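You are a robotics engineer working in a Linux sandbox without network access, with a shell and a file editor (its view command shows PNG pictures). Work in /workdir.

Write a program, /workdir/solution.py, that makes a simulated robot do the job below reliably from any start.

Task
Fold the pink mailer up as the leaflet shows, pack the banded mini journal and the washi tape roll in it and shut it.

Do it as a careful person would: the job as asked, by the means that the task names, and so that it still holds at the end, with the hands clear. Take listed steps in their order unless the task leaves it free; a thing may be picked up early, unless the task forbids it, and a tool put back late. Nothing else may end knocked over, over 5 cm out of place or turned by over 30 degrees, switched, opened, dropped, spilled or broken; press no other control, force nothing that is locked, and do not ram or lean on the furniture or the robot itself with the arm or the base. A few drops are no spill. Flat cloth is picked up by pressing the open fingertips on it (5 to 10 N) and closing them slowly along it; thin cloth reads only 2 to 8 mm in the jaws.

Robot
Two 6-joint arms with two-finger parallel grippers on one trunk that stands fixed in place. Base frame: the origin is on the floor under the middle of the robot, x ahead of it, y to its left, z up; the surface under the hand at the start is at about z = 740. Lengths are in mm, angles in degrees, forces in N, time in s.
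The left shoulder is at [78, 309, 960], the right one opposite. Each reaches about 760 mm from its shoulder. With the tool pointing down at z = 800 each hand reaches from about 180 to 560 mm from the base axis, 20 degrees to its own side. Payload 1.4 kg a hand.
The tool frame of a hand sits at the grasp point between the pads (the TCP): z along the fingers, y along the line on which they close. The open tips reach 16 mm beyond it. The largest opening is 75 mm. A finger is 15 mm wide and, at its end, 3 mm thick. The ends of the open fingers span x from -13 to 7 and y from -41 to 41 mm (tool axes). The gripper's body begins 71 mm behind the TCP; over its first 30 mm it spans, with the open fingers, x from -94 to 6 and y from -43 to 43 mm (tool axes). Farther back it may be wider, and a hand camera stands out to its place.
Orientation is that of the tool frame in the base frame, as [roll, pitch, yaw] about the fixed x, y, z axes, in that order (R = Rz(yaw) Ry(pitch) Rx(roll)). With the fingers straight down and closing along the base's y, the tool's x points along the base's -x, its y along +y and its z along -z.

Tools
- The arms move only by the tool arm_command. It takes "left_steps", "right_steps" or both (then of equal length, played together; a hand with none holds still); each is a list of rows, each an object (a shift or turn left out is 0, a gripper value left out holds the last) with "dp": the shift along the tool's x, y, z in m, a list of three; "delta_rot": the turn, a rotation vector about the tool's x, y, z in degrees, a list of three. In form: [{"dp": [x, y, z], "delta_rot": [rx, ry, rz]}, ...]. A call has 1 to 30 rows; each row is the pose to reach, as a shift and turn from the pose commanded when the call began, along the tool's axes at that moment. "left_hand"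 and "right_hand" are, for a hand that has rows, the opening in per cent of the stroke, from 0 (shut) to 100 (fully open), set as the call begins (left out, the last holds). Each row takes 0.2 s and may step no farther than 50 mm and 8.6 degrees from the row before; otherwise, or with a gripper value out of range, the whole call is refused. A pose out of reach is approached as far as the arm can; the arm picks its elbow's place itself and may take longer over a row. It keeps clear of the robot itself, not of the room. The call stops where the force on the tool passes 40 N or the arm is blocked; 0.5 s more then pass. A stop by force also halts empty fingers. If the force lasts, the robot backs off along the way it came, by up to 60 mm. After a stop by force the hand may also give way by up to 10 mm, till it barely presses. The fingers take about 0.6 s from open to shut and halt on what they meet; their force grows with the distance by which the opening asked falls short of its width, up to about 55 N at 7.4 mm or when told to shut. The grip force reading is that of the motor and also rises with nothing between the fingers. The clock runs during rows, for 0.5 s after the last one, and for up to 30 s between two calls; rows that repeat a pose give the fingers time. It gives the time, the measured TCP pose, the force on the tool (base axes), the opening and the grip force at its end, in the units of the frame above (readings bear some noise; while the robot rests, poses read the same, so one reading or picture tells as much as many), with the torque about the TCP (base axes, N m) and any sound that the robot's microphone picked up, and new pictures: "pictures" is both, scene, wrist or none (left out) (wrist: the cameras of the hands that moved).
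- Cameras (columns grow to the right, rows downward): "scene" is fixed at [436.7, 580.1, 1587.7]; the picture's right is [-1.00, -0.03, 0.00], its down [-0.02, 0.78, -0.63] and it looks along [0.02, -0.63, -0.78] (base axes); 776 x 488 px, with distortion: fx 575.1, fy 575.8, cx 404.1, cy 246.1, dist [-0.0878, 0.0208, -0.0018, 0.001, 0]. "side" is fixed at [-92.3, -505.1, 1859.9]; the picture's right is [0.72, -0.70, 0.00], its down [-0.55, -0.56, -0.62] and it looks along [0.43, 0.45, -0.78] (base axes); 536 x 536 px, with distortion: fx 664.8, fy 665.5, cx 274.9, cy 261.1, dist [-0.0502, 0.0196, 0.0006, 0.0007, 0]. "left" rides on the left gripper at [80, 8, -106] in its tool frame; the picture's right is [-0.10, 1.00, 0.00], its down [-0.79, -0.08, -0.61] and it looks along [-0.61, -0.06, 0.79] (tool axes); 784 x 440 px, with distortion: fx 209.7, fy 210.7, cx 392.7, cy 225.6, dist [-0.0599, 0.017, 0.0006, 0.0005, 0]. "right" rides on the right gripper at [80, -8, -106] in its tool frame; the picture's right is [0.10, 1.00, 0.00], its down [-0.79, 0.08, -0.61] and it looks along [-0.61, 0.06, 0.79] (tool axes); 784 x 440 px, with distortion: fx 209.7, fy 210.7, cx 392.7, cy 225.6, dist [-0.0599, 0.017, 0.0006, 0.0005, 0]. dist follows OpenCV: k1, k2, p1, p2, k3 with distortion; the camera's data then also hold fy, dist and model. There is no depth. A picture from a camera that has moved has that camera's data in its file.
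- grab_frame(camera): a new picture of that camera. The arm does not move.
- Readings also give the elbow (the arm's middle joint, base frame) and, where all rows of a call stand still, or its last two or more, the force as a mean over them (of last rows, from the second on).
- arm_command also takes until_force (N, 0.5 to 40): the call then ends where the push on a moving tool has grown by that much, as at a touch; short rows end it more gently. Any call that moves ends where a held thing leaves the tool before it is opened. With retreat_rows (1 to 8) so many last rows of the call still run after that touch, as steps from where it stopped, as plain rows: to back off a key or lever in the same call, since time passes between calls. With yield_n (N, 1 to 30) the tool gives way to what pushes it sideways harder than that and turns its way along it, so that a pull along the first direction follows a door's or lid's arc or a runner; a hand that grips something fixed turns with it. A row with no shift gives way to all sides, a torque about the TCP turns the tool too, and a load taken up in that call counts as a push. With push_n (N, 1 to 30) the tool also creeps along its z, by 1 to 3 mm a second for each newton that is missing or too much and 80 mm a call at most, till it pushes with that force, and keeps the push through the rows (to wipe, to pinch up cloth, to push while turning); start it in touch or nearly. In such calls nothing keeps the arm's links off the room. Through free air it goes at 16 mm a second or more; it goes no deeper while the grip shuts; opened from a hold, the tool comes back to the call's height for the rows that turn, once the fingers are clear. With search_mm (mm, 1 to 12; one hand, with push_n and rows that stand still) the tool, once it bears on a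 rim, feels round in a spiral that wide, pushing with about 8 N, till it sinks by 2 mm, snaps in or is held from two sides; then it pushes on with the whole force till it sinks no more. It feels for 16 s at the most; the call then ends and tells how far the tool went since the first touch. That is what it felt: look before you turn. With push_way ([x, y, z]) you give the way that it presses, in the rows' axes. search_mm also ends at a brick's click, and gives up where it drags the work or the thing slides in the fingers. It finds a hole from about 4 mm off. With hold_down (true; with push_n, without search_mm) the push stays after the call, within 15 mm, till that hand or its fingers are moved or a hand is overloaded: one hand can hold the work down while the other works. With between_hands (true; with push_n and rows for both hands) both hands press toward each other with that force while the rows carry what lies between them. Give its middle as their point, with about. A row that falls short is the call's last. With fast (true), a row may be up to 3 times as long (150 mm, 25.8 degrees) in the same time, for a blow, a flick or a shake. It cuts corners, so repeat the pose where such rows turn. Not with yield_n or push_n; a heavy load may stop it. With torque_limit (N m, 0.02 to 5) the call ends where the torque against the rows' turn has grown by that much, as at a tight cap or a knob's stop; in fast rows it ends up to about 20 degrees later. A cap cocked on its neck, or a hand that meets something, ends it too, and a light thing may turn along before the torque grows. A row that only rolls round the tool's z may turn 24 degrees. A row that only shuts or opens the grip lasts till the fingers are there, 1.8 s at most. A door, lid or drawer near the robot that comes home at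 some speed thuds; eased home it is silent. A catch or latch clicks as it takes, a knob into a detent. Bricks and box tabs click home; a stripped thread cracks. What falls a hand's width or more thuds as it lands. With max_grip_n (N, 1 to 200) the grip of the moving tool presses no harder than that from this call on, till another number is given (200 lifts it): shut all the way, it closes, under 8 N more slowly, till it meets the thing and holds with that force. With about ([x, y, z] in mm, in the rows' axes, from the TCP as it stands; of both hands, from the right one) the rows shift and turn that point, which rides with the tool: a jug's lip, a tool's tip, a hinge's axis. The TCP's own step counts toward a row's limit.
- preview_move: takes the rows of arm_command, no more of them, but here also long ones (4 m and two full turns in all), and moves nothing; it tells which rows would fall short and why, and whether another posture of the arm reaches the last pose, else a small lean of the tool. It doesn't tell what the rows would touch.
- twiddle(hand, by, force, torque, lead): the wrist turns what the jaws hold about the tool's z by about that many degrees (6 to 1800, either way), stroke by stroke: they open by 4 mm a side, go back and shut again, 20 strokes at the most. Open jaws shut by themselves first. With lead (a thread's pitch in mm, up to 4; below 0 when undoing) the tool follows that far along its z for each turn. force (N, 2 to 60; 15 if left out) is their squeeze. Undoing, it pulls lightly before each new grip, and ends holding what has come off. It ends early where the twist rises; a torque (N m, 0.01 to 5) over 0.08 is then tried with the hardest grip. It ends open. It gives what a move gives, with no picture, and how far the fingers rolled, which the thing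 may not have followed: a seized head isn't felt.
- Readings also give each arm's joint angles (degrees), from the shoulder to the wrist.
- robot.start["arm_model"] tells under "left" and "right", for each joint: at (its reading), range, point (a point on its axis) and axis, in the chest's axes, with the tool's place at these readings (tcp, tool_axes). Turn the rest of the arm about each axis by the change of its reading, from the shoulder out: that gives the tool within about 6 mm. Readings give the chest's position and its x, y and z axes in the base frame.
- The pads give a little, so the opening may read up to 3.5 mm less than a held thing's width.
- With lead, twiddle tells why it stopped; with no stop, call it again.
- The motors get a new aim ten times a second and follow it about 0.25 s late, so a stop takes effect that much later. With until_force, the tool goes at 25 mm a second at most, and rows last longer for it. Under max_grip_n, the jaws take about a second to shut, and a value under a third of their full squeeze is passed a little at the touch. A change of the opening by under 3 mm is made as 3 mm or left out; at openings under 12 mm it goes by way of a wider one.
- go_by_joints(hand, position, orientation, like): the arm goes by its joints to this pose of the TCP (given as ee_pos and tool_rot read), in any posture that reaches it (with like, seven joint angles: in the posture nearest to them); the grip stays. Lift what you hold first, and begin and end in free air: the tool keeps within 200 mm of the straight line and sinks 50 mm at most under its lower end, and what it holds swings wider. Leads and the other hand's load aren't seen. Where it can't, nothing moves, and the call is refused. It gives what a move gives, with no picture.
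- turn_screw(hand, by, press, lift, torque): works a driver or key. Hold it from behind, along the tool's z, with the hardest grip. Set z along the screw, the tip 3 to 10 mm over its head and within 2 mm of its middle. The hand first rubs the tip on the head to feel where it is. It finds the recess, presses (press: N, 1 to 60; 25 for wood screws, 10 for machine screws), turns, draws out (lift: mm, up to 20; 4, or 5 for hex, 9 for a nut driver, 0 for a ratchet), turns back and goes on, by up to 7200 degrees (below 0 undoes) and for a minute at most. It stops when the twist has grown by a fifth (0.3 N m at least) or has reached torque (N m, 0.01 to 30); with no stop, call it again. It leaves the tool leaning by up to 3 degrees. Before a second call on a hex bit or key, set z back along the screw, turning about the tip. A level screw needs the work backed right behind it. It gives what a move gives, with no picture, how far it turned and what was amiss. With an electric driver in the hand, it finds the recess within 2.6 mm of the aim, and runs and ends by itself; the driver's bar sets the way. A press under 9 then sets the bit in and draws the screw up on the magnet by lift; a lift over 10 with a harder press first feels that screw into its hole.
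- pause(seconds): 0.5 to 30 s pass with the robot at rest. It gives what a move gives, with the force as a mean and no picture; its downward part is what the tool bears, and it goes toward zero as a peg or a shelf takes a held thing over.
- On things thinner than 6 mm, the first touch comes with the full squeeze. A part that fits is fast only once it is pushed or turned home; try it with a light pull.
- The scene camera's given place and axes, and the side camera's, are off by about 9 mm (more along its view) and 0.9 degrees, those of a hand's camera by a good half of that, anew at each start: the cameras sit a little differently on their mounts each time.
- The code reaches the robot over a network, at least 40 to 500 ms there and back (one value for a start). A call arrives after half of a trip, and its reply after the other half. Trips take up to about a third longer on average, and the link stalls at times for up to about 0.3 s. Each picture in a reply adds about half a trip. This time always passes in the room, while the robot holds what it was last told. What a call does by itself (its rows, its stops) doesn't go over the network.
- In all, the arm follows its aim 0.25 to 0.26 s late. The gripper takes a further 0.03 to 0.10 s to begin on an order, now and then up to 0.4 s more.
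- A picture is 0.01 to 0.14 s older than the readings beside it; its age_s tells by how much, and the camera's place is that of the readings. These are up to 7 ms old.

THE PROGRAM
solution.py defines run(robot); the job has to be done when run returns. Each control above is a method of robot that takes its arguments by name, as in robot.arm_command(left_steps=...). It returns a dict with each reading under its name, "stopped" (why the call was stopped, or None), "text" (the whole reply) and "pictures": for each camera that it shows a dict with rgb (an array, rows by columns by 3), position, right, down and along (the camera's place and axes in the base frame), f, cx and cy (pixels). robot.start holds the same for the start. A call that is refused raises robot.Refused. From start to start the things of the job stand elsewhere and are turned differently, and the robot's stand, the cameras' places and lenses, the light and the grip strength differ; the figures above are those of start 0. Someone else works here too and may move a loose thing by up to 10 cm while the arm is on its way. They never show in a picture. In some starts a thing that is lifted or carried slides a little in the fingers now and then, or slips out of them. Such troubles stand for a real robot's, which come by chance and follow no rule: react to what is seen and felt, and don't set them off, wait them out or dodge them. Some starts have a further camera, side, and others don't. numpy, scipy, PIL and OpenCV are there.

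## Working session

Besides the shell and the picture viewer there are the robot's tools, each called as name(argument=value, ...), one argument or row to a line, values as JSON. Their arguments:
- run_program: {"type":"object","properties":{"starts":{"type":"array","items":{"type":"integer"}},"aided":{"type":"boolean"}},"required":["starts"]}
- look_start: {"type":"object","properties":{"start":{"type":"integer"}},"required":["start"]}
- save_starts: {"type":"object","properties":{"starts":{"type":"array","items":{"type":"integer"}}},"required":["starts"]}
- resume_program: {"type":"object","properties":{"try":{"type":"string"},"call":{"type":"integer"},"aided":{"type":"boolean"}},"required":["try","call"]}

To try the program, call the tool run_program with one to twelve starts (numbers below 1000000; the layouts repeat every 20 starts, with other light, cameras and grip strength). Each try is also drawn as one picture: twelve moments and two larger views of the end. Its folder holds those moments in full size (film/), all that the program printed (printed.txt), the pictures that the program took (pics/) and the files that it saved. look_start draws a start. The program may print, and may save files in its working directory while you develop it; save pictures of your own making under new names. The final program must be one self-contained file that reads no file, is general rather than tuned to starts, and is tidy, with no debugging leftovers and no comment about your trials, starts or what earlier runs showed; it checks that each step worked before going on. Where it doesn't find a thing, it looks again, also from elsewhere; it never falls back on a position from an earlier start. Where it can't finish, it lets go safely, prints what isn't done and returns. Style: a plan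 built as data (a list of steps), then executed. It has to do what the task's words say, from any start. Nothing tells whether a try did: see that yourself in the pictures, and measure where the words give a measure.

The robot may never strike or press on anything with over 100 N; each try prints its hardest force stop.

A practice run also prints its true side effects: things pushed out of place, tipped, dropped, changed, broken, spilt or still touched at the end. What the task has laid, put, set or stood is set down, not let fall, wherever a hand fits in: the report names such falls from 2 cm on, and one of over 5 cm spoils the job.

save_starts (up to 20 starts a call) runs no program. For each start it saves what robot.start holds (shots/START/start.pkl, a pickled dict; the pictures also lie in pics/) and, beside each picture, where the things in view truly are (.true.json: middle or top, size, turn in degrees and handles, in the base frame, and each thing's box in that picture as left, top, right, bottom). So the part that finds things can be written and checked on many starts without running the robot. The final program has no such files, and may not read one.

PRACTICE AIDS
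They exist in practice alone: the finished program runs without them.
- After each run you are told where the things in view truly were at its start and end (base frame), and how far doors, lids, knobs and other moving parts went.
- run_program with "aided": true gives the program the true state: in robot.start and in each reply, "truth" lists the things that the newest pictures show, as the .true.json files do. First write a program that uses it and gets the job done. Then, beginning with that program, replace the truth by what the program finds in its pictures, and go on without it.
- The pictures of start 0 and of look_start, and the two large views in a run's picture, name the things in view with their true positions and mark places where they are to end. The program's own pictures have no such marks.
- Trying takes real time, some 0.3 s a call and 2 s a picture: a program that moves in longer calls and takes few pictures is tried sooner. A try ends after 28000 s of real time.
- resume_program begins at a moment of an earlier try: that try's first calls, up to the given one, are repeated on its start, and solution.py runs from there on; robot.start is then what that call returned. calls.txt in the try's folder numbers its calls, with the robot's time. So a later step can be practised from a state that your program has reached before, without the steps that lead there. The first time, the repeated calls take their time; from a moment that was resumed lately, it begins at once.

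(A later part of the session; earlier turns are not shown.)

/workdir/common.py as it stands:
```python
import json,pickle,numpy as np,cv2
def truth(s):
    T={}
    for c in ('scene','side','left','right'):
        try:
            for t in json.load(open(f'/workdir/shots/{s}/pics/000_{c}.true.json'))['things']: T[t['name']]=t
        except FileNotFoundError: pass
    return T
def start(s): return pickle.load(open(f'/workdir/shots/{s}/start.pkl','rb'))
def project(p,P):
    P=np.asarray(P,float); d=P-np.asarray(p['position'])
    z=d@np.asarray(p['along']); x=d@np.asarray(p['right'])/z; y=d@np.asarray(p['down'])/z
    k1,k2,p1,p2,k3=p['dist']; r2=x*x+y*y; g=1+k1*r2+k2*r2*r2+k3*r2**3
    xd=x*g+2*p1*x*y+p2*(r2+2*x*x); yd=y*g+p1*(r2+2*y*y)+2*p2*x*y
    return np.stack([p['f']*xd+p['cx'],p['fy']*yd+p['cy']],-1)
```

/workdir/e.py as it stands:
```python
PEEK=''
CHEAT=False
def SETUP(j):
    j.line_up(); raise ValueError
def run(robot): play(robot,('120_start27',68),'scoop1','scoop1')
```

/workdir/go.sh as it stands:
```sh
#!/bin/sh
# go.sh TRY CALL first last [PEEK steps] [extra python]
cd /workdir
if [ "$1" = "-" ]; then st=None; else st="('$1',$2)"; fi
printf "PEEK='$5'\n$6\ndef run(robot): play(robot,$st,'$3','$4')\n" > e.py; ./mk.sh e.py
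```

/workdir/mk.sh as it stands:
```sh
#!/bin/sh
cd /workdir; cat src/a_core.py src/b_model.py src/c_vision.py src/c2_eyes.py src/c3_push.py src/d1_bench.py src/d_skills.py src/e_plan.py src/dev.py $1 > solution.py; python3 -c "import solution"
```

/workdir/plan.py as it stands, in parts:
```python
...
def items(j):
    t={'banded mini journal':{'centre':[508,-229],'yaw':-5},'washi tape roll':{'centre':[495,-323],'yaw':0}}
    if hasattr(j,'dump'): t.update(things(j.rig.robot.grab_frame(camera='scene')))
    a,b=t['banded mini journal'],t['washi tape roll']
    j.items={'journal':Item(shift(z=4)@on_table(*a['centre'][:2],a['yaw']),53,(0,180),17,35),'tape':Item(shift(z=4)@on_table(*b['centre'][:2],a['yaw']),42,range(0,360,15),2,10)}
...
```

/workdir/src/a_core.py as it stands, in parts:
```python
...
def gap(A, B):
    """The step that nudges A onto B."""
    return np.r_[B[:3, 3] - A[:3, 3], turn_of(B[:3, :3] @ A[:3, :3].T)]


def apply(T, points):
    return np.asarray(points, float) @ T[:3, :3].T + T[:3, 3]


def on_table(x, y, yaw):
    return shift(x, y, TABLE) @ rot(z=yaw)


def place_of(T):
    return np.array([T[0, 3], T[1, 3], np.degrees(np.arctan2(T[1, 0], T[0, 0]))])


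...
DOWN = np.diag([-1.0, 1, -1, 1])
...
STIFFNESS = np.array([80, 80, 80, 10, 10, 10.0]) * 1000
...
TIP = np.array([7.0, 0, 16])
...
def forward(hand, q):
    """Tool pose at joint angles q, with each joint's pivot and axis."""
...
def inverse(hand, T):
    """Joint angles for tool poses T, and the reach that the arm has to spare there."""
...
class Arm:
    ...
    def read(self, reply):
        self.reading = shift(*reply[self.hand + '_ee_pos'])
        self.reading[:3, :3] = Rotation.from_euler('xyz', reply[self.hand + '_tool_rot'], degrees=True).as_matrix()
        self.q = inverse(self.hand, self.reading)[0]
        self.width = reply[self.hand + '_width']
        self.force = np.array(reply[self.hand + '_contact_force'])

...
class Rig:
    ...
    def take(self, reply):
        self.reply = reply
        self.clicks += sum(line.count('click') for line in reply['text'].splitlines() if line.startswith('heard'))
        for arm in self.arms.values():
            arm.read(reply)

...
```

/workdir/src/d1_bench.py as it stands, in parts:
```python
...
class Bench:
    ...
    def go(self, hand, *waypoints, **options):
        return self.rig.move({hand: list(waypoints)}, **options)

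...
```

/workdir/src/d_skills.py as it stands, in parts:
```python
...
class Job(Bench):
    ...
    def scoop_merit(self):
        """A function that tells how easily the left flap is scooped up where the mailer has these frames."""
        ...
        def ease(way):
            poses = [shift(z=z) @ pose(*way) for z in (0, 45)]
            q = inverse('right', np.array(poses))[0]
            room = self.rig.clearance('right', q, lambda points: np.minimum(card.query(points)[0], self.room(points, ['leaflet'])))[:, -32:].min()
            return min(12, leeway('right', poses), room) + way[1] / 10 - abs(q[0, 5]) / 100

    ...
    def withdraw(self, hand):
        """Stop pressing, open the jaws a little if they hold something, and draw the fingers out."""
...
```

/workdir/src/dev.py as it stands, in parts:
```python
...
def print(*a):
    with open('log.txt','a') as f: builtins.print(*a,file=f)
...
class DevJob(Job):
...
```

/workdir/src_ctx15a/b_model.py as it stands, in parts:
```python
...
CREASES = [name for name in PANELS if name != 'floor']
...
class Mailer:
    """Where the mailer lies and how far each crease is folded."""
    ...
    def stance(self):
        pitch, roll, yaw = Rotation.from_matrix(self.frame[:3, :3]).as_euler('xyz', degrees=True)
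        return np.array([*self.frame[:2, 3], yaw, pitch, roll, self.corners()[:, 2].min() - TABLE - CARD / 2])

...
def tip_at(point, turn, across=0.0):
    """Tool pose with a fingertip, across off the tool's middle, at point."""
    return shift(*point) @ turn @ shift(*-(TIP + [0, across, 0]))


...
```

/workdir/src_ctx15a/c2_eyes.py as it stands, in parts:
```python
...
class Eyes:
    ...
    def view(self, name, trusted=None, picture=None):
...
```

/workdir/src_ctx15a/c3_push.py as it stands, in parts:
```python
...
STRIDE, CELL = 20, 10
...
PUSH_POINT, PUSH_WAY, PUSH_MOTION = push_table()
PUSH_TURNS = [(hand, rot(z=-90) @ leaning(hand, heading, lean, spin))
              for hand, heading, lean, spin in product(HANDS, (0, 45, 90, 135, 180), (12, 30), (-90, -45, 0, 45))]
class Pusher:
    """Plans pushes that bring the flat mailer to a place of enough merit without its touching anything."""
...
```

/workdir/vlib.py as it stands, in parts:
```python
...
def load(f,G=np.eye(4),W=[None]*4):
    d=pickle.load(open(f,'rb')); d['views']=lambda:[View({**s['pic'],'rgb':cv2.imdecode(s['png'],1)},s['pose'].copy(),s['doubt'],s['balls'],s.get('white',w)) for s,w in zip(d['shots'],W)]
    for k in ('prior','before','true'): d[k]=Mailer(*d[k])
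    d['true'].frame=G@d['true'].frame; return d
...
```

```bash
cd /workdir; ./go.sh 120_start28 391 stand roll "stand roll" "CHEAT=False; ATTEMPTS=1"
```

```text
(no output)
```

resume_program(
  try="120_start28",
  call=391,
  aided=true,
)

```text
start 28: the program ran to its end; ended at 747 s after 77 calls; force stops 0; side effects: mailer lid is still touched; mailer left dust is still touched; mailer flap is still touched; picture: runs/122_start28/film.png
truly, at the start (base frame, mm): pink mailer middle [328.0, 178.0, 741.0], turned -75.0 degrees; banded mini journal middle [370.0, -188.0, 752.0], turned 176.0 degrees; pink mailer inside top [331.0, 179.0, 743.0], turned -75.0 degrees; washi tape roll middle [383.0, -94.0, 752.0], turned -8.0 degrees; pink mailer left back ear middle [376.0, 302.0, 741.0], turned to 0.0 degrees (shut 90.0, open 0.0); pink mailer back wall middle [405.0, 198.0, 741.0], turned to -0.0 degrees (shut 90.0, open 0.0); pink mailer left outer wall middle [297.0, 291.0, 741.0], turned to -0.0 degrees (shut 90.0, open 0.0); pink mailer left lid wing middle [457.0, 313.0, 741.0], turned to 0.0 degrees (shut 90.0, open 0.0); pink mailer left wall top middle [289.0, 323.0, 741.0], turned to -0.0 degrees (shut 90.0, open 0.0); pink mailer lid middle [482.0, 218.0, 741.0], turned to -0.0 degrees (shut 90.0, open 0.0); pink mailer left inner wall middle [281.0, 353.0, 741.0], turned to -0.0 degrees (shut 90.0, open 0.0); pink mailer left front ear middle [224.0, 261.0, 741.0], turned to -0.0 degrees (shut 90.0, open 0.0); pink mailer front wall middle [250.0, 157.0, 741.0], turned to 0.0 degrees (shut 90.0, open 0.0); pink mailer right back ear middle [431.0, 94.0, 741.0], turned to 0.0 degrees (shut 90.0, open 0.0); pink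 mailer tuck flap middle [554.0, 238.0, 741.0], turned to -0.0 degrees (shut 90.0, open 0.0); pink mailer right lid wing middle [507.0, 124.0, 741.0], turned to 0.0 degrees (shut 90.0, open 0.0)
truly, at the end (base frame, mm): pink mailer middle [370.0, 200.0, 742.0], turned -88.0 degrees; banded mini journal middle [370.0, -188.0, 752.0], turned 176.0 degrees; pink mailer inside top [374.0, 200.0, 743.0], turned -88.0 degrees; washi tape roll middle [383.0, -94.0, 752.0], turned -8.0 degrees; pink mailer left lid wing middle [411.0, 300.0, 849.0], turned to -0.3 degrees (shut 90.0, open 0.0); pink mailer right wall top middle [373.0, 115.0, 799.0], turned to 91.6 degrees (shut 90.0, open 0.0); pink mailer right lid wing middle [419.0, 104.0, 849.0], turned to -1.4 degrees (shut 90.0, open 0.0); pink mailer right front ear middle [343.0, 114.0, 770.0], turned to 89.4 degrees (shut 90.0, open 0.0); pink mailer right inner wall middle [373.0, 119.0, 771.0], turned to 87.7 degrees (shut 90.0, open 0.0); pink mailer right outer wall middle [373.0, 112.0, 771.0], turned to 89.5 degrees (shut 90.0, open 0.0); pink mailer lid middle [415.0, 202.0, 849.0], turned to 6.3 degrees (shut 90.0, open 0.0); pink mailer tuck flap middle [406.0, 202.0, 924.0], turned to -1.6 degrees (shut 90.0, open 0.0); pink mailer front wall middle [318.0, 198.0, 770.0], turned to 88.4 degrees (shut 90.0, open 0.0); pink mailer left back ear middle [420.0, 310.0, 769.0], turned to -7.2 degrees (shut 90.0, open 0.0); pink mailer back wall middle [421.0, 202.0, 771.0], turned to 90.7 degrees (shut 90.0, open 0.0); pink mailer left inner wall middle [364.0, 365.0, 772.0], turned to 13.1 degrees (shut 90.0, open 0.0)
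truly, parts that move: pink mailer left back ear turns from 90 (shut) to 0 (open) degrees: 0 at the start, -20.8 to 0 on the way, -7.2 at the end; pink mailer back wall turns from 90 (shut) to 0 (open) degrees: -0 at the start, -0.1 to 92.2 on the way, 90.7 at the end; pink mailer left outer wall turns from 90 (shut) to 0 (open) degrees: -0 at the start, -4.6 to 5.6 on the way, 0.6 at the end; pink mailer left lid wing turns from 90 (shut) to 0 (open) degrees: 0 at the start, -0.6 to 0.1 on the way, -0.3 at the end; pink mailer left wall top turns from 90 (shut) to 0 (open) degrees: -0 at the start, -0.1 to 89.8 on the way, 46.8 at the end; pink mailer lid turns from 90 (shut) to 0 (open) degrees: -0 at the start, -1.2 to 7.9 on the way, 6.3 at the end; pink mailer left inner wall turns from 90 (shut) to 0 (open) degrees: -0 at the start, -0 to 33.2 on the way, 13.1 at the end; pink mailer left front ear turns from 90 (shut) to 0 (open) degrees: -0 at the start, -17.2 to -0 on the way, -5.6 at the end
done [] 0 cheats 1 clicks 117s
```

```bash
cd /workdir; cut -c1-160 runs/122_start28/log.txt; ls runs/122_start28/pics | head -40 | tr '\n' ' '
```

```text
  400 stood rfe=96(81) rbe=97(83) ro=92(28) rt=42(38) | err [-5.4  0.8  9.3] F [ 2.2 -1.7  1.5] w 0.0
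  405 look 2 lfe  
MARK 405 stand t=648 [379 204 -88   0   0   1] front=75 back=71 lfe=-6 lbe=-8 lt=44 li=17 rfe=81 rbe=84 ro=49 rt=40 ri=10
  411 look 2 lt li=13(17) 
  421 look 4 li li=13(18) ri=7(11) off [ 2  1 -1  0  0  0] 
  427 front front=93(75) back=92(89) lid=5(9) rfe=88(81) rw=-5(-0) ri=7(11) off [ 0 -3 -2  0  0  0] | err [ 3.9 -3.4 -0.9] F [ 2.3 -2.   0.5] w 0.0
  435 up rfe=88(81) rbe=89(86) ro=85(47) rt=66(42) off [-1 -3 -2  0  0  0] | err [-1.3 -0.4  5.5] F [-0.9  1.4 -1.3] w 57.2
  440 over rfe=90(81) rbe=90(86) ro=90(47) rt=92(42) ri=57(11) off [-2 -3 -3  0  0  0] | err [-2.1  0.3  7.3] F [ 3.2 -2.1  4. ] w 26.0
  443 w22 rt=94(76) ri=66(103) off [-2 -3 -3  0  0  0] | err [-6.8  2.8  4. ] F [-1.3  0.9  2.6] w 21.5
  447 shut ro=90 rt=69 ri=111 off [-2 -3 -2  0  0  0] | err [-2.4  2.3  4.7] F [-1.   0.4  4. ] w 9.0
448 !! heard: click
  449 slid ro=90 rt=81 ri=99 off [-2 -3 -2  0  0  0] | err [-2.2  1.8  9.4] F [ 0.5 -1.4 15.7] w 9.2
  452 open front=88(85) lid=6(9) rt=80(76) ri=99(103) off [ 0 -3 -2  0  0  0] | err [ 0.9 -1.3  0.4] F [ 0.6 -1.2  0.2] w 26.2
  457 look 2 flap rt=80(93) ri=99(86) 
  463 pressed front=88 back=91 ro=90 rt=92 ri=88 | err [-1.3 -0.6  0.7] F [ 0.3 -0.2 13.2] w 0.0
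  468 look 3 lw li=13(17) 
MARK 468 roll t=745 [376 202 -88   0   0  -1] front=88 back=90 lid=8 lfe=-5 lbe=-8 lt=43 li=17 rfe=90 rbe=90 ro=90 rt=93 ri=86
435_side.json 435_side.png 444_scene.json 444_scene.png 446_scene.json 446_scene.png 447_right.json 447_right.png 448_left.json 448_left.png 449_side.json 449_side.png 452_scene.json 452_scene.png 453_right.json 453_right.png 454_left.json 454_left.png 455_side.json 455_side.png 462_scene.json 462_scene.png 463_right.json 463_right.png 464_left.json 464_left.png 465_side.json 465_side.png 471_scene.json 471_scene.png 479_scene.json 479_scene.png 484_scene.json 484_scene.png 487_scene.json 487_scene.png 491_scene.json 491_scene.png 493_scene.json 493_scene.png 
```

```bash
cd /workdir; grep -ah "STOP" runs/121_start27/log.txt runs/12*_start*/log.txt | grep -v "left the tool" | cut -c1-420 | head
```

```text
103 STOP stopped in row 12 (left hand): the force on the tool passed its limit 
104 STOP stopped in row 7 (left hand): the force on the tool passed its limit a
86 STOP stopped in row 1 (left hand): the force on the tool passed its limit a
118 STOP stopped in row 1 (left hand): the force on the tool passed its limit a
86 STOP stopped in row 14 (left hand): the force on the tool passed its limit 
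252 STOP stopped in row 9 (right hand): the arm was blocked; the commanded pose
```

```bash
cd /workdir; cat > e.py <<'E'
def run(robot):
    j=DevJob(robot,('120_start31',253)); j.hold=None
    print(robot.start['text'][:900])
    a=j.rig['right']
    def show(tag): print(tag,'cmd-read',gap(a.reading,a.command),'err',gap(a.aim,a.pose),'lag',a.lag)
    show('start')
    for h in ('right','left'): j.withdraw(h)
    show('withdrawn')
    a.lag*=0
    for p in ((350,-100,900),(420,-250,880),(330,0,860)):
        j.go('right',tip_at(p,DOWN)); j.go('right',tip_at(p,DOWN)); show(p)
    r=robot.preview_move(right_steps=[{'dp':[0,0,-0.9]}]); print(r['text'][:600])
    C=a.command
    r=robot.go_by_joints(hand='right',position=C[:3,3].tolist(),orientation=Rotation.from_matrix(C[:3,:3]).as_euler('xyz',degrees=True).tolist(),like=list(r.get('right_joint angles',j.rig.reply['right_joint angles']))); print(r['text'][:700]); j.rig.take(r)
    show('synced')
    for p in ((350,-100,900),(420,-250,880),(330,0,860)):
        j.go('right',tip_at(p,DOWN)); j.go('right',tip_at(p,DOWN)); show(p)
E
./mk.sh e.py
```

```text
(no output)
```

resume_program(
  try="120_start31",
  call=253,
  aided=true,
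)

```text
start 31: the program ran to its end; ended at 513 s after 20 calls; force stops 0; side effects: none; picture: runs/123_start31/film.png
truly, at the start (base frame, mm): pink mailer middle [382.0, 48.0, 741.0], turned -107.0 degrees; banded mini journal middle [411.0, -214.0, 752.0], turned -72.0 degrees; pink mailer inside top [386.0, 47.0, 743.0], turned -107.0 degrees; washi tape roll middle [319.0, -238.0, 752.0], turned 104.0 degrees; pink mailer front wall middle [305.0, 71.0, 741.0], turned to 0.0 degrees (shut 90.0, open 0.0); pink mailer left front ear middle [337.0, 173.0, 741.0], turned to -0.0 degrees (shut 90.0, open 0.0); pink mailer left outer wall middle [416.0, 160.0, 741.0], turned to -0.0 degrees (shut 90.0, open 0.0); pink mailer left wall top middle [425.0, 191.0, 741.0], turned to -0.0 degrees (shut 90.0, open 0.0); pink mailer right front ear middle [275.0, -32.0, 741.0], turned to -0.0 degrees (shut 90.0, open 0.0); pink mailer back wall middle [459.0, 25.0, 741.0], turned to -0.0 degrees (shut 90.0, open 0.0); pink mailer left inner wall middle [434.0, 221.0, 741.0], turned to -0.0 degrees (shut 90.0, open 0.0); pink mailer right outer wall middle [348.0, -65.0, 741.0], turned to -0.0 degrees (shut 90.0, open 0.0); pink mailer left back ear middle [488.0, 128.0, 741.0], turned to 0.0 degrees (shut 90.0, open 0.0); order board middle [373.0, -224.0, 742.0], turned -76.0 degrees; pink mailer right wall top middle [339.0, -96.0, 741.0], turned to -0.0 degrees (shut 90.0, open 0.0); pink mailer right inner wall middle [330.0, -126.0, 741.0], turned to -0.0 degrees (shut 90.0, open 0.0)
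truly, at the end (base frame, mm): pink mailer middle [374.0, 198.0, 741.0], turned -87.0 degrees; banded mini journal middle [411.0, -214.0, 752.0], turned -72.0 degrees; pink mailer inside top [378.0, 198.0, 743.0], turned -87.0 degrees; washi tape roll middle [319.0, -238.0, 752.0], turned 104.0 degrees; pink mailer left front ear middle [309.0, 302.0, 768.0], turned to -6.0 degrees (shut 90.0, open 0.0); pink mailer front wall middle [316.0, 195.0, 769.0], turned to 76.7 degrees (shut 90.0, open 0.0); pink mailer left outer wall middle [369.0, 315.0, 742.0], turned to 0.9 degrees (shut 90.0, open 0.0); pink mailer right inner wall middle [382.0, 28.0, 771.0], turned to 8.7 degrees (shut 90.0, open 0.0); pink mailer left wall top middle [367.0, 346.0, 745.0], turned to 47.7 degrees (shut 90.0, open 0.0); pink mailer left inner wall middle [366.0, 364.0, 771.0], turned to 6.8 degrees (shut 90.0, open 0.0); pink mailer left back ear middle [432.0, 308.0, 767.0], turned to -6.6 degrees (shut 90.0, open 0.0); pink mailer back wall middle [435.0, 200.0, 769.0], turned to 70.8 degrees (shut 90.0, open 0.0); pink mailer left lid wing middle [457.0, 300.0, 844.0], turned to -0.0 degrees (shut 90.0, open 0.0); pink mailer lid middle [462.0, 202.0, 843.0], turned to -0.7 degrees (shut 90.0, open 0.0); pink mailer right wall top middle [381.0, 49.0, 747.0], turned to 37.5 degrees (shut 90.0, open 0.0); pink mailer right front ear middle [342.0, 107.0, 773.0], turned to 80.5 degrees (shut 90.0, open 0.0)
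truly, parts that move: pink mailer front wall turns from 90 (shut) to 0 (open) degrees: 0 at the start, 0 to 142.3 on the way, 76.7 at the end; pink mailer left front ear turns from 90 (shut) to 0 (open) degrees: -0 at the start, -17.3 to -0 on the way, -6 at the end; pink mailer left outer wall turns from 90 (shut) to 0 (open) degrees: -0 at the start, -3 to 14.1 on the way, 0.9 at the end; pink mailer left wall top turns from 90 (shut) to 0 (open) degrees: -0 at the start, -0 to 86.1 on the way, 47.7 at the end; pink mailer right front ear turns from 90 (shut) to 0 (open) degrees: -0 at the start, -14.9 to 135.4 on the way, 80.5 at the end; pink mailer back wall turns from 90 (shut) to 0 (open) degrees: -0 at the start, -1 to 87.7 on the way, 70.8 at the end; pink mailer left inner wall turns from 90 (shut) to 0 (open) degrees: -0 at the start, -0 to 19.6 on the way, 6.8 at the end; pink mailer right outer wall turns from 90 (shut) to 0 (open) degrees: -0 at the start, -0 to 16.3 on the way, 3.3 at the end
```

```bash
cd /workdir; cut -c1-500 runs/123_start31/log.txt
```

```text
time: 475.7
left_ee_pos: [350.0, 234.7, 754.5]
left_tool_rot: [-177.0, 33.9, 139.2]
left_contact_force: [1.4, -0.5, 12.2]
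left_torque: [-0.01, -0.18, 0.05]
left_width: 0.0
left_finger_force: 40.6
left_joint angles: [5.0, 19.6, 0.0, 147.9, -14.5, 68.4, -31.4]
left_elbow: [167.9, 291.2, 1209.1]
right_ee_pos: [361.8, 59.9, 802.8]
right_tool_rot: [-167.9, 15.7, -169.4]
right_contact_force: [-0.3, -2.1, 0.5]
right_torque: [0.01, -0.36, 0.11]
right_width: 2.2
right_finger_force: 52.7
right_joint angles: [53.3, 57.1, 0.0, 60.0, 59.7, 109.5, 43.8]
right_elbow: [203.9, -105.9, 1103.0]
left joints allow a turn about the tool's z of: [90.0, -20.0]
chest position: [-0.1, -0.2, 959.9]
chest axes: [[1.0, 0.0, 0.0001], [0.0, 1.0, 0.0001], [-0.0001, -0.0001, 1.0]]
stops so far: 1
start cmd-read [-0.9 -7.3  1.6 -1.9 -0.1  0.2] err [ 0.9  7.2 -1.5  1.9  0.1 -0.1] lag [-0.3  0.4 -0.1  0.1  0.4 -0.2]
withdrawn cmd-read [-3.4 -8.4  4.7 -3.2  0.5  0.6] err [ 4.4  7.3 -5.1  3.  -0.5 -0.6] lag [-0.1  0.1 -0.   0.   0.1 -0.1]
(350, -100, 900) cmd-read [-0.9 -9.9 13.3 -3.9  0.4  0.5] err [  1.    9.6 -13.    3.8  -0.4  -0.4] lag [-0.  0. -0.  0.  0. -0.]
(420, -250, 880) cmd-read [ 2.2 -8.2 21.1 -3.2  0.2  0.6] err [ -2.1   8.1 -20.9   3.2  -0.2  -0.6] lag [-0.  0. -0.  0.  0. -0.]
(330, 0, 860) cmd-read [ -1.  -12.    4.3  -4.6   0.1   0.5] err [ 0.9 11.7 -3.9  4.6 -0.1 -0.4] lag [-0.  0. -0.  0.  0. -0.]
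right hand would fall short: row 1 (row 1: joint 4 at its end (1 is at the shoulder); short by 791.0 mm and 0.0 degrees; no clear posture reaches the last pose from here)
time: 500.4
left_ee_pos: [328.1, 253.3, 823.5]
left_tool_rot: [-176.5, 32.3, 139.9]
left_contact_force: [0.4, 0.8, -1.5]
left_torque: [0.01, -0.03, 0.03]
left_width: 0.0
left_finger_force: 40.6
left_joint angles: [1.3, -0.4, 0.0, 146.3, 10.0, 67.5, -35.0]
left_elbow: [78.1, 299.9, 1224.0]
right_ee_pos: [337.5, 1.7, 879.6]
right_tool_rot: [179.2, -1.5, -175.5]
right_contact_force: [-4.1, -4.1, -0.5]
right_torque: [0.1, -0.01, -0.05]
right_width: 17.0
right_finger_force: 0.0
right_joint angles: [43.0, 42.0, 0.0, 70.4, 68.3, 88.5, 38.4]
right_elbow: [203.7, -165.8, 1156.1]
chest position: [-0.0, -0.1, 959.9]
chest axes: [[1.0, 0.0, 0.0], [0.0, 1.0, 0.0], [0.0, 0.0, 1.0]]
stops so far: 1
synced cmd-read [-0.5 -0.1 -1.2 -0.5 -0.2  0.1] err [ 0.5  0.1  1.3  0.4  0.2 -0.1] lag [-0.  0. -0.  0.  0. -0.]
(350, -100, 900) cmd-read [ 0.1 -2.7  1.3 -0.3  0.1  0.2] err [-0.1  2.7 -1.3  0.3 -0.1 -0.2] lag [-0.  0. -0.  0.  0. -0.]
(420, -250, 880) cmd-read [ 2.2 -1.3 -0.9 -0.2  0.1  0.2] err [-2.3  1.3  0.9  0.2 -0.1 -0.2] lag [-0.  0. -0.  0.  0. -0.]
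(330, 0, 860) cmd-read [ 1.3  0.8 -2.5 -0.6  0.2 -0.1] err [-1.4 -0.8  2.6  0.6 -0.2  0.1] lag [-0.  0. -0.  0.  0. -0.]
```

```bash
cd /workdir; cat > z2.py <<'E'
from ol import *
import glob,sys
run=sys.argv[1]; a,b=int(sys.argv[2]),int(sys.argv[3]); names=sys.argv[4].split(',')
for f in sorted(glob.glob('runs/%s/look_*.pkl'%run)):
    n=int(f[-8:-4])
    if a<=n<=b:
        d=pickle.load(open(f,'rb')); M=Mailer(*d['true']); print(n,d['step'],M.stance(),' '.join('%s=%.0f'%(k,M.angles[k]) for k in CREASES if ''.join(w[0] for w in k.split()) in names or k in names))
E
python3 z2.py 120_start28 257 380 ro,rt,ri; for s in 21 22 24 25 27 29 30 31; do echo $s $(grep -ac " scoop |" runs/120_start$s/log.txt); done; grep -a " scoop |\|bitten" runs/120_start22/log.txt runs/120_start30/log.txt | cut -c14-100 | head -40
```

```text
257 rfe [379.9 206.1 -88.3  -0.   -0.   -0. ] right outer=0 right top=0 right inner=0
262 scoop2 [379.9 206.1 -88.3  -0.    0.    0.1] right outer=0 right top=0 right inner=0
272 scoop2 [379.9 206.2 -88.3  -0.    0.    0.1] right outer=0 right top=0 right inner=0
283 scoop2 [379.9 206.4 -88.3  -0.    0.    0.1] right outer=0 right top=0 right inner=0
293 scoop2 [379.9 206.4 -88.3  -0.    0.    0.1] right outer=0 right top=-0 right inner=0
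304 scoop2 [379.9 206.4 -88.3  -0.    0.    0.1] right outer=0 right top=0 right inner=0
316 scoop2 [379.9 206.4 -88.3  -0.    0.    0.1] right outer=0 right top=0 right inner=-0
328 scoop2 [379.9 206.4 -88.3  -0.    0.    0.1] right outer=0 right top=1 right inner=0
338 scoop2 [380.1 206.5 -88.2  -0.    0.1  -0.3] right outer=1 right top=1 right inner=0
344 scoop2 [379.8 206.5 -88.3  -0.   -0.    0.2] right outer=0 right top=1 right inner=0
350 scoop2 [380.  206.5 -88.3  -0.    0.1  -0.1] right outer=0 right top=1 right inner=-0
358 scoop2 [380.1 206.4 -88.3  -0.1   0.    0.1] right outer=0 right top=1 right inner=0
369 scoop2 [380.4 206.4 -88.3  -0.    0.    0.1] right outer=0 right top=3 right inner=4
21 16
22 8
24 8
25 8
27 8
29 8
30 8
31 8
t22/log.txt:  195 scoop | err [-2.3  1.8 -3.8] F [-7.4  1.4  0.3] w 44.4
t22/log.txt:  196 scoop | err [-2.   1.6 -0.6] F [-6.3  0.7  1.4] w 44.2
t22/log.txt:  207 scoop | err [ 4.  -0.6  2. ] F [-0.1 -1.3  2. ] w 44.0
t22/log.txt:  208 scoop | err [ 4.2 -3.8  1.4] F [ 3.6 -2.1  1.2] w 44.0
t22/log.txt:  212 bitten | err [8.2 3.3 1.4] F [ 3.  -1.2  0.4] w 2.1
t22/log.txt:  238 bitten | err [ 0.   3.4 -3.8] F [ 0.2  0.9 -0.5] w 2.0
t22/log.txt:  262 bitten | err [ 2.  -0.8 -0.6] F [ 0.5 -0.6  0.2] w 2.0
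t22/log.txt:  334 scoop | err [ 3.4 -0.9 -7.5] F [ 9.8 -1.6  0.2] w 44.9
t22/log.txt:  335 scoop | err [ 6.4 -1.1 -7. ] F [ 7.7 -1.1  0.7] w 44.9
t22/log.txt:  345 scoop | err [-0.1 -1.9 -4.4] F [ 2.7 -3.   0.6] w 44.4
t22/log.txt:  346 scoop | err [ 1.6 -2.9 -2.1] F [ 3.  -0.   0.8] w 44.5
t22/log.txt:  350 bitten | err [-12.3   6.5   6.8] F [-2.2  0.4  0.4] w 2.2
t22/log.txt:  500 bitten | err [0.3 1.7 2.5] F [ 0.4 -0.5  0.1] w 2.2
t22/log.txt:  732 bitten | err [-2.2 -1.4  3.5] F [0.2 0.4 1.8] w 2.1
t22/log.txt:  785 bitten | err [-0.8  0.8 -0.5] F [ 1.5 -0.5  0.4] w 2.1
t30/log.txt:  180 scoop | err [-3.   0.3 -5.1] F [-7.4 -0.1  0.8] w 44.3
t30/log.txt:  181 scoop | err [-3.1  0.2 -1.8] F [-6.7  0.9  1.8] w 44.2
t30/log.txt:  191 scoop | err [ 7.5  0.5 10.6] F [ 1.7 -2.9  1.1] w 43.8
t30/log.txt:  192 scoop | err [ 2.4 -0.9  2.5] F [ 1.6 -1.8  1.3] w 43.7
t30/log.txt:  196 bitten | err [ 3.4 -0.   0.6] F [ 1.7 -1.6  0.9] w 2.2
t30/log.txt:  221 bitten | err [ 0.9  2.8 -3.1] F [-0.8  0.  -0.9] w 1.8
t30/log.txt:  244 bitten | err [ 0.6 -0.6 -1.4] F [ 0.9 -0.5 -1. ] w 2.0
t30/log.txt:  315 scoop | err [ 3.9 -1.1 -9.9] F [ 6.8  1.5 -0.4] w 44.5
t30/log.txt:  316 scoop | err [ 6.3 -1.3 -7.3] F [6.9 0.6 0.4] w 44.4
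t30/log.txt:  326 scoop | err [ 2.2  0.8 -3.8] F [ 2.3  2.2 -0.7] w 44.0
t30/log.txt:  327 scoop | err [ 2.  -1.4 -1.2] F [ 2.5  0.8 -0.7] w 44.0
t30/log.txt:  331 bitten | err [-13.9   5.1   7.4] F [-3.1  0.1  0.7] w 2.2
t30/log.txt:  484 bitten | err [-0.6  1.3  1.4] F [ 0.  -1.5  1.9] w 2.2
t30/log.txt:  739 bitten | err [ 2.8 -4.9  2.9] F [0.1 0.4 2.5] w 2.2
t30/log.txt:  793 bitten | err [-0.8  0.1 -1. ] F [ 0.6  0.5 -0. ] w 2.0
```

```bash
cd /workdir; grep -a -B6 -A3 "STOP" runs/121_start27/log.txt | cut -c1-420 | head -40; cat l9.py; for s in 21 22 24 25 27 28 29 30 31; do echo == $s; grep -a "worth\|pushed" runs/120_start$s/log.txt | cut -c1-80 | head -14; done
```

```text
exec(open('ol.py').read())
import common,sys
LAY=pickle.load(open('layouts.pkl','rb'))
class R: pass
for s in map(int,sys.argv[1:] or range(20)):
    r=R(); r.start=common.start(s); j=Job(r); V=[j.eyes.view(n,None,p) for n,p in r.start['pictures'].items()]; t=common.truth(s)['pink mailer']; F=on_table(*t['centre'][:2],t['yaw'])
    b=find(Mailer(np.eye(4)),V); b,_=fit(b,V,flat_doubt(15,5),(24,16,8,4,3))
    j.fixtures={n:on_table(*LAY[s][n]) for n in ('board','leaflet')}; t0=time.time(); P=Pusher(V,j.room,j.scoop_merit()); o=[]
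    for c in range(7):
        w=P.worth(F[None])[0]; o.append('%s %.0f/%.0f'%(place_of(F).round().astype(int),w,P.clear(F)))
        at,push=(w,None) if w>9 else P.first_push(F,12,SCOOP_PLACE)
        if w>max(3.3,at-3-c/2): break
        if at<3.3: o.append('FAIL'); break
        p,k,u=push
        F=F@PUSH_MOTION[p,k]; o.append('-%s%s%d->'%(PUSH_TURNS[u][0][0],PUSH_POINT[p][:2].round().astype(int),k))
    print(s,*o,'%.1fs'%(time.time()-t0))
== 21
  worth -45 of 12 [ 362.3  238.6 -126.8]
  pushed left [-214.  -27.    0.] 5 to [ 327.7  176.4 -110.6]
  worth -38 of 12 [ 332.   178.6 -113.7]
  pushed left [-214.  -27.    0.] 7 to [ 322.    37.2 -109.4]
  worth -16 of 12 [ 305.7   51.7 -109.2]
  pushed left [-214.   27.    0.] 6 to [276.  -64.  -99.7]
  worth -16 of 12 [ 274.5  -53.9 -101. ]
  pushed right [-180.   -51.3    0. ] 5 to [ 310.2  -62.8 -120.1]
  worth -9 of 12 [ 345.4  -55.9 -118.3]
  pushed right [ 40. 265.   0.] 3 to [ 324.5  -41.5 -128.8]
  worth -5 of 12 [ 339.3  -50.7 -119.3]
  pushed right [-40. 265.   0.] 2 to [ 307.3  -40.  -122.8]
  worth 1 of 12 [ 317.3  -40.5 -119.8]
  pushed left [-214.   27.    0.] 1 to [ 314.3  -55.5 -122.4]
== 22
  worth -20 of 12 [297.2 131.  -54.7]
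  pushed left [137. -75.   0.] 6 to [279.5 222.2 -75.3]
  worth -20 of 12 [273.2 215.2 -75.5]
  pushed left [-130.5  170.     0. ] 8 to [ 291.8  186.7 -108.9]
  worth -6 of 12 [ 302.   185.1 -103.5]
  pushed left [-130.5  170.     0. ] 3 to [ 296.2  168.  -115.3]
  worth -2 of 12 [ 294.1  169.5 -112.5]
  pushed left [137.  75.   0.] 1 to [ 294.9  188.9 -113.9]
  worth -1 of 12 [ 295.2  182.  -112.8]
  pushed left [-214.   27.    0.] 1 to [ 294.8  167.7 -115.2]
  worth -3 of 12 [ 289.1  164.1 -112.7]
  pushed left [-130.5  170.     0. ] 3 to [ 290.2  150.  -125.4]
  worth 7 of 12 [ 301.3  146.7 -125.5]
== 24
  worth -8 of 12 [ 288.9   93.2 -104.6]
  pushed left [-180.   -51.3    0. ] 5 to [ 325.2   83.1 -123.8]
  worth 19 of 19 [ 335.4   74.3 -127.3]
== 25
  worth 5 of 10 [ 298.9  215.4 -125.7]
  pushed left [137.  75.   0.] 1 to [ 309.6  221.7 -122.3]
  worth 10 of 10 [ 308.1  224.3 -122.8]
== 27
  worth -21 of 12 [325.1 183.7 -60.7]
  pushed left [-130.5  170.     0. ] 9 to [352.5 155.5 -98.5]
  worth -0 of 12 [361.  153.1 -88.1]
  pushed left [-180.   -51.3    0. ] 4 to [ 383.4  171.5 -104.1]
  worth 17 of 17 [ 388.6  162.5 -100.6]
== 28
  worth -16 of 12 [333.6 178.5 -75.1]
  pushed left [-180.   -51.3    0. ] 7 to [ 370.1  217.1 -103.1]
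  worth -1 of 12 [ 389.4  216.3 -101.6]
  pushed left [-137.   75.    0.] 2 to [ 381.8  180.9 -104.7]
  worth 19 of 19 [ 374.6  175.3 -106.4]
== 29
  worth -22 of 12 [310.5 171.6 -73.9]
  pushed left [-130.5  170.     0. ] 6 to [326.7 151.1 -99. ]
  worth 1 of 12 [341.9 151.4 -96.7]
  pushed left [214. -27.   0.] 5 to [ 344.5  203.2 -114.9]
  worth 8 of 12 [ 346.5  180.5 -103.1]
  pushed left [-77. 226.   0.] 3 to [ 350.9  172.8 -115.6]
  worth 17 of 17 [ 353.8  167.8 -116.5]
== 30
  worth -49 of 12 [359.1 110.8 -19.1]
  pushed left [214.  27.   0.] 4 to [285.8 141.1 -25.5]
  worth -50 of 12 [290.8 142.1 -24.5]
  pushed left [180.   51.3   0. ] 3 to [265.3 135.1 -37.1]
  worth -41 of 12 [269.5 132.  -36. ]
  pushed left [-77. 226.   0.] 10 to [297.4 124.2 -77.5]
  worth -21 of 12 [303.8 111.  -71.3]
  pushed left [137. -75.   0.] 5 to [309.3 187.5 -88.4]
  worth -15 of 12 [301.1 194.8 -91.4]
  pushed left [-180.   -51.3    0. ] 6 to [ 346.1  191.7 -114.3]
  worth 13 of 13 [ 358.6  189.2 -115.3]
== 31
  worth 16 of 16 [ 381.9   45.2 -106.8]
```

```bash
cd /workdir; cat runs/121_start27/log.txt | cut -c1-300 | tail -12; for s in 21 22 27; do echo == $s; grep -a -B2 -A2 "STOP.*passed" runs/120_start$s/log.txt | cut -c1-100 | head -12; done
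```

```text
  pushed left [-77. 226.   0.] 5 to [ 367.8  135.7 -110.5]
  108 look 2 floor  
  worth 21 of 21 [ 377.2  126.6 -108. ]
Traceback (most recent call last):
  File "solution.py", line 2146, in play
    SETUP(j); left=execute(j,plan); t=j.rig.robot.truth
    ~~~~~^^^
  File "solution.py", line 2154, in SETUP
    j.line_up(); raise ValueError
                 ^^^^^^^^^^^^^^^^
ValueError

== 21
  worth -38 of 12 [ 332.   178.6 -113.7]
  99 look 4 ri  
103 STOP stopped in row 12 (left hand): the force on the tool passed its limit 
104 STOP stopped in row 7 (left hand): the force on the tool passed its limit a
  pushed left [-214.  -27.    0.] 7 to [ 322.    37.2 -109.4]
  109 look 2 rw  
== 22
  worth -20 of 12 [297.2 131.  -54.7]
  81 look 2 lo off [ 0  1 -2  0  0  0] 
86 STOP stopped in row 1 (left hand): the force on the tool passed its limit a
  pushed left [137. -75.   0.] 6 to [279.5 222.2 -75.3]
  91 look 2 lfe  
--
  worth -6 of 12 [ 302.   185.1 -103.5]
  113 look 2 flap  
118 STOP stopped in row 1 (left hand): the force on the tool passed its limit a
  pushed left [-130.5  170.     0. ] 3 to [ 296.2  168.  -115.3]
  123 look 2 lid  
== 27
  worth -21 of 12 [325.1 183.7 -60.7]
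  82 look 1 li  
86 STOP stopped in row 14 (left hand): the force on the tool passed its limit 
  pushed left [-130.5  170.     0. ] 9 to [352.5 155.5 -98.5]
  92 look 1 back  
```

```bash
cd /workdir; cat > z3.py <<'E'
exec(open('ol.py').read())
import common,sys,re
LAY=pickle.load(open('layouts.pkl','rb'))
class R: pass
def dig(hand,T,way):
    q=inverse(hand,T)[0]; T,piv,ax=forward(hand,q); J=np.cross(ax,apply(T,TIP)-piv); C=J.T@(J/STIFFNESS[:,None]); return C[2]@way/C[2,2],1/C[2,2]
for s in (21,22,24,25,27,28,29,30):
    L=s-20; r=R(); r.start=common.start(L); j=Job(r); V=[j.eyes.view(n,None,p) for n,p in r.start['pictures'].items()]
    j.fixtures={n:on_table(*LAY[L][n]) for n in ('board','leaflet')}; P=Pusher(V,j.room,j.scoop_merit()); F=None; stop=0
    for l in open('runs/120_start%d/log.txt'%s):
        if 'worth' in l: F=on_table(*map(float,l[l.index('[')+1:l.index(']')].split())); stop=0
        if 'STOP' in l: stop+=1
        if 'pushed' in l:
            hand=l.split()[1]; pt=np.array(list(map(float,l[l.index('[')+1:l.index(']')].split()))); k=int(l[l.index(']')+1:].split()[0]); to=np.array(list(map(float,l[l.rindex('[')+1:l.rindex(']')].split())))
            ways=[p for p in range(len(PUSH_POINT)) if np.linalg.norm(PUSH_POINT[p]-pt)<1]; p=min(ways,key=lambda p:np.linalg.norm(place_of(F@PUSH_MOTION[p,k])-to))
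            fr=F@PUSH_MOTION[p,:k+1]; tips=np.array([apply(f,PUSH_POINT[p]) for f in fr]); cells=np.clip(np.round((tips[:,:2]-P.corner)/CELL).astype(int),0,np.array(P.ease.shape[1:])-1)
            e=P.ease[:,cells[:,0],cells[:,1]].min(1); D=np.array([max(dig(h,tip_at(t,T),f[:3,:3]@PUSH_WAY[p])[0] for t,f in zip(tips[[0,-1]],fr[[0,-1]])) if e[u]>3 else 9 for u,(h,T) in enumerate(PUSH_TURNS)]); u=e.argmax(); ok=e>6
            print(s,hand,k,'STOP'*stop,'ease %.0f dig %.2f'%(e[u],D[u]),'best dig %.2f'%D[ok].min() if ok.any() else '',tips[-1][:2].round())
E
python3 z3.py
```

```text
21 left 5  ease 44 dig -0.97 best dig -1.27 [378. 385.]
21 left 7 STOPSTOP ease 41 dig 0.12 best dig -0.39 [367. 248.]
21 left 6  ease 40 dig -0.04 best dig -0.72 [338. 143.]
21 right 5  ease 27 dig -0.14 best dig -0.55 [357. 119.]
21 right 3  ease 24 dig -0.78 best dig -1.01 [ 504. -238.]
21 right 2  ease 0 dig 9.00  [ 550. -150.]
21 left 1  ease 52 dig 0.64 best dig -0.51 [452. 112.]
21 left 1  ease 52 dig 0.64 best dig -0.51 [451. 109.]
21 left 1  ease 52 dig 0.65 best dig -0.51 [450. 105.]
22 left 6 STOP ease 21 dig -0.31 best dig -1.24 [242.  70.]
22 left 8  ease 35 dig 0.88 best dig -0.16 [494. 254.]
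22 left 3 STOP ease 34 dig 0.38 best dig -0.18 [506. 213.]
22 left 1  ease 44 dig -0.46 best dig -1.18 [309.  34.]
22 left 1  ease 47 dig 0.14 best dig -0.37 [410. 350.]
22 left 3  ease 35 dig 0.51 best dig 0.05 [504. 160.]
24 left 5  ease 28 dig -0.12 best dig -0.61 [382. 261.]
25 left 1  ease 34 dig -0.34 best dig -0.51 [299.  66.]
27 left 9 STOP ease 43 dig 1.19 best dig 0.21 [539. 260.]
27 left 4  ease 27 dig 0.21 best dig -0.62 [378. 359.]
28 left 7  ease 20 dig -0.45 best dig -0.64 [361. 403.]
28 left 2  ease 48 dig -0.14 best dig -0.27 [489. 295.]
29 left 6  ease 41 dig 0.97 best dig -0.09 [514. 253.]
29 left 5  ease 17 dig -0.37 best dig -0.42 [230.  22.]
29 left 3  ease 23 dig 0.33 best dig 0.18 [587. 144.]
30 left 4  ease 27 dig -0.85 best dig -0.85 [490.  73.]
30 left 3  ease 42 dig -0.12 best dig -0.82 [440.  66.]
30 left 10  ease 23 dig 1.68 best dig -0.09 [501. 249.]
30 left 5  ease 21 dig -0.48 best dig -1.32 [238.  49.]
30 left 6  ease 18 dig 0.01 best dig -0.57 [373. 376.]
```

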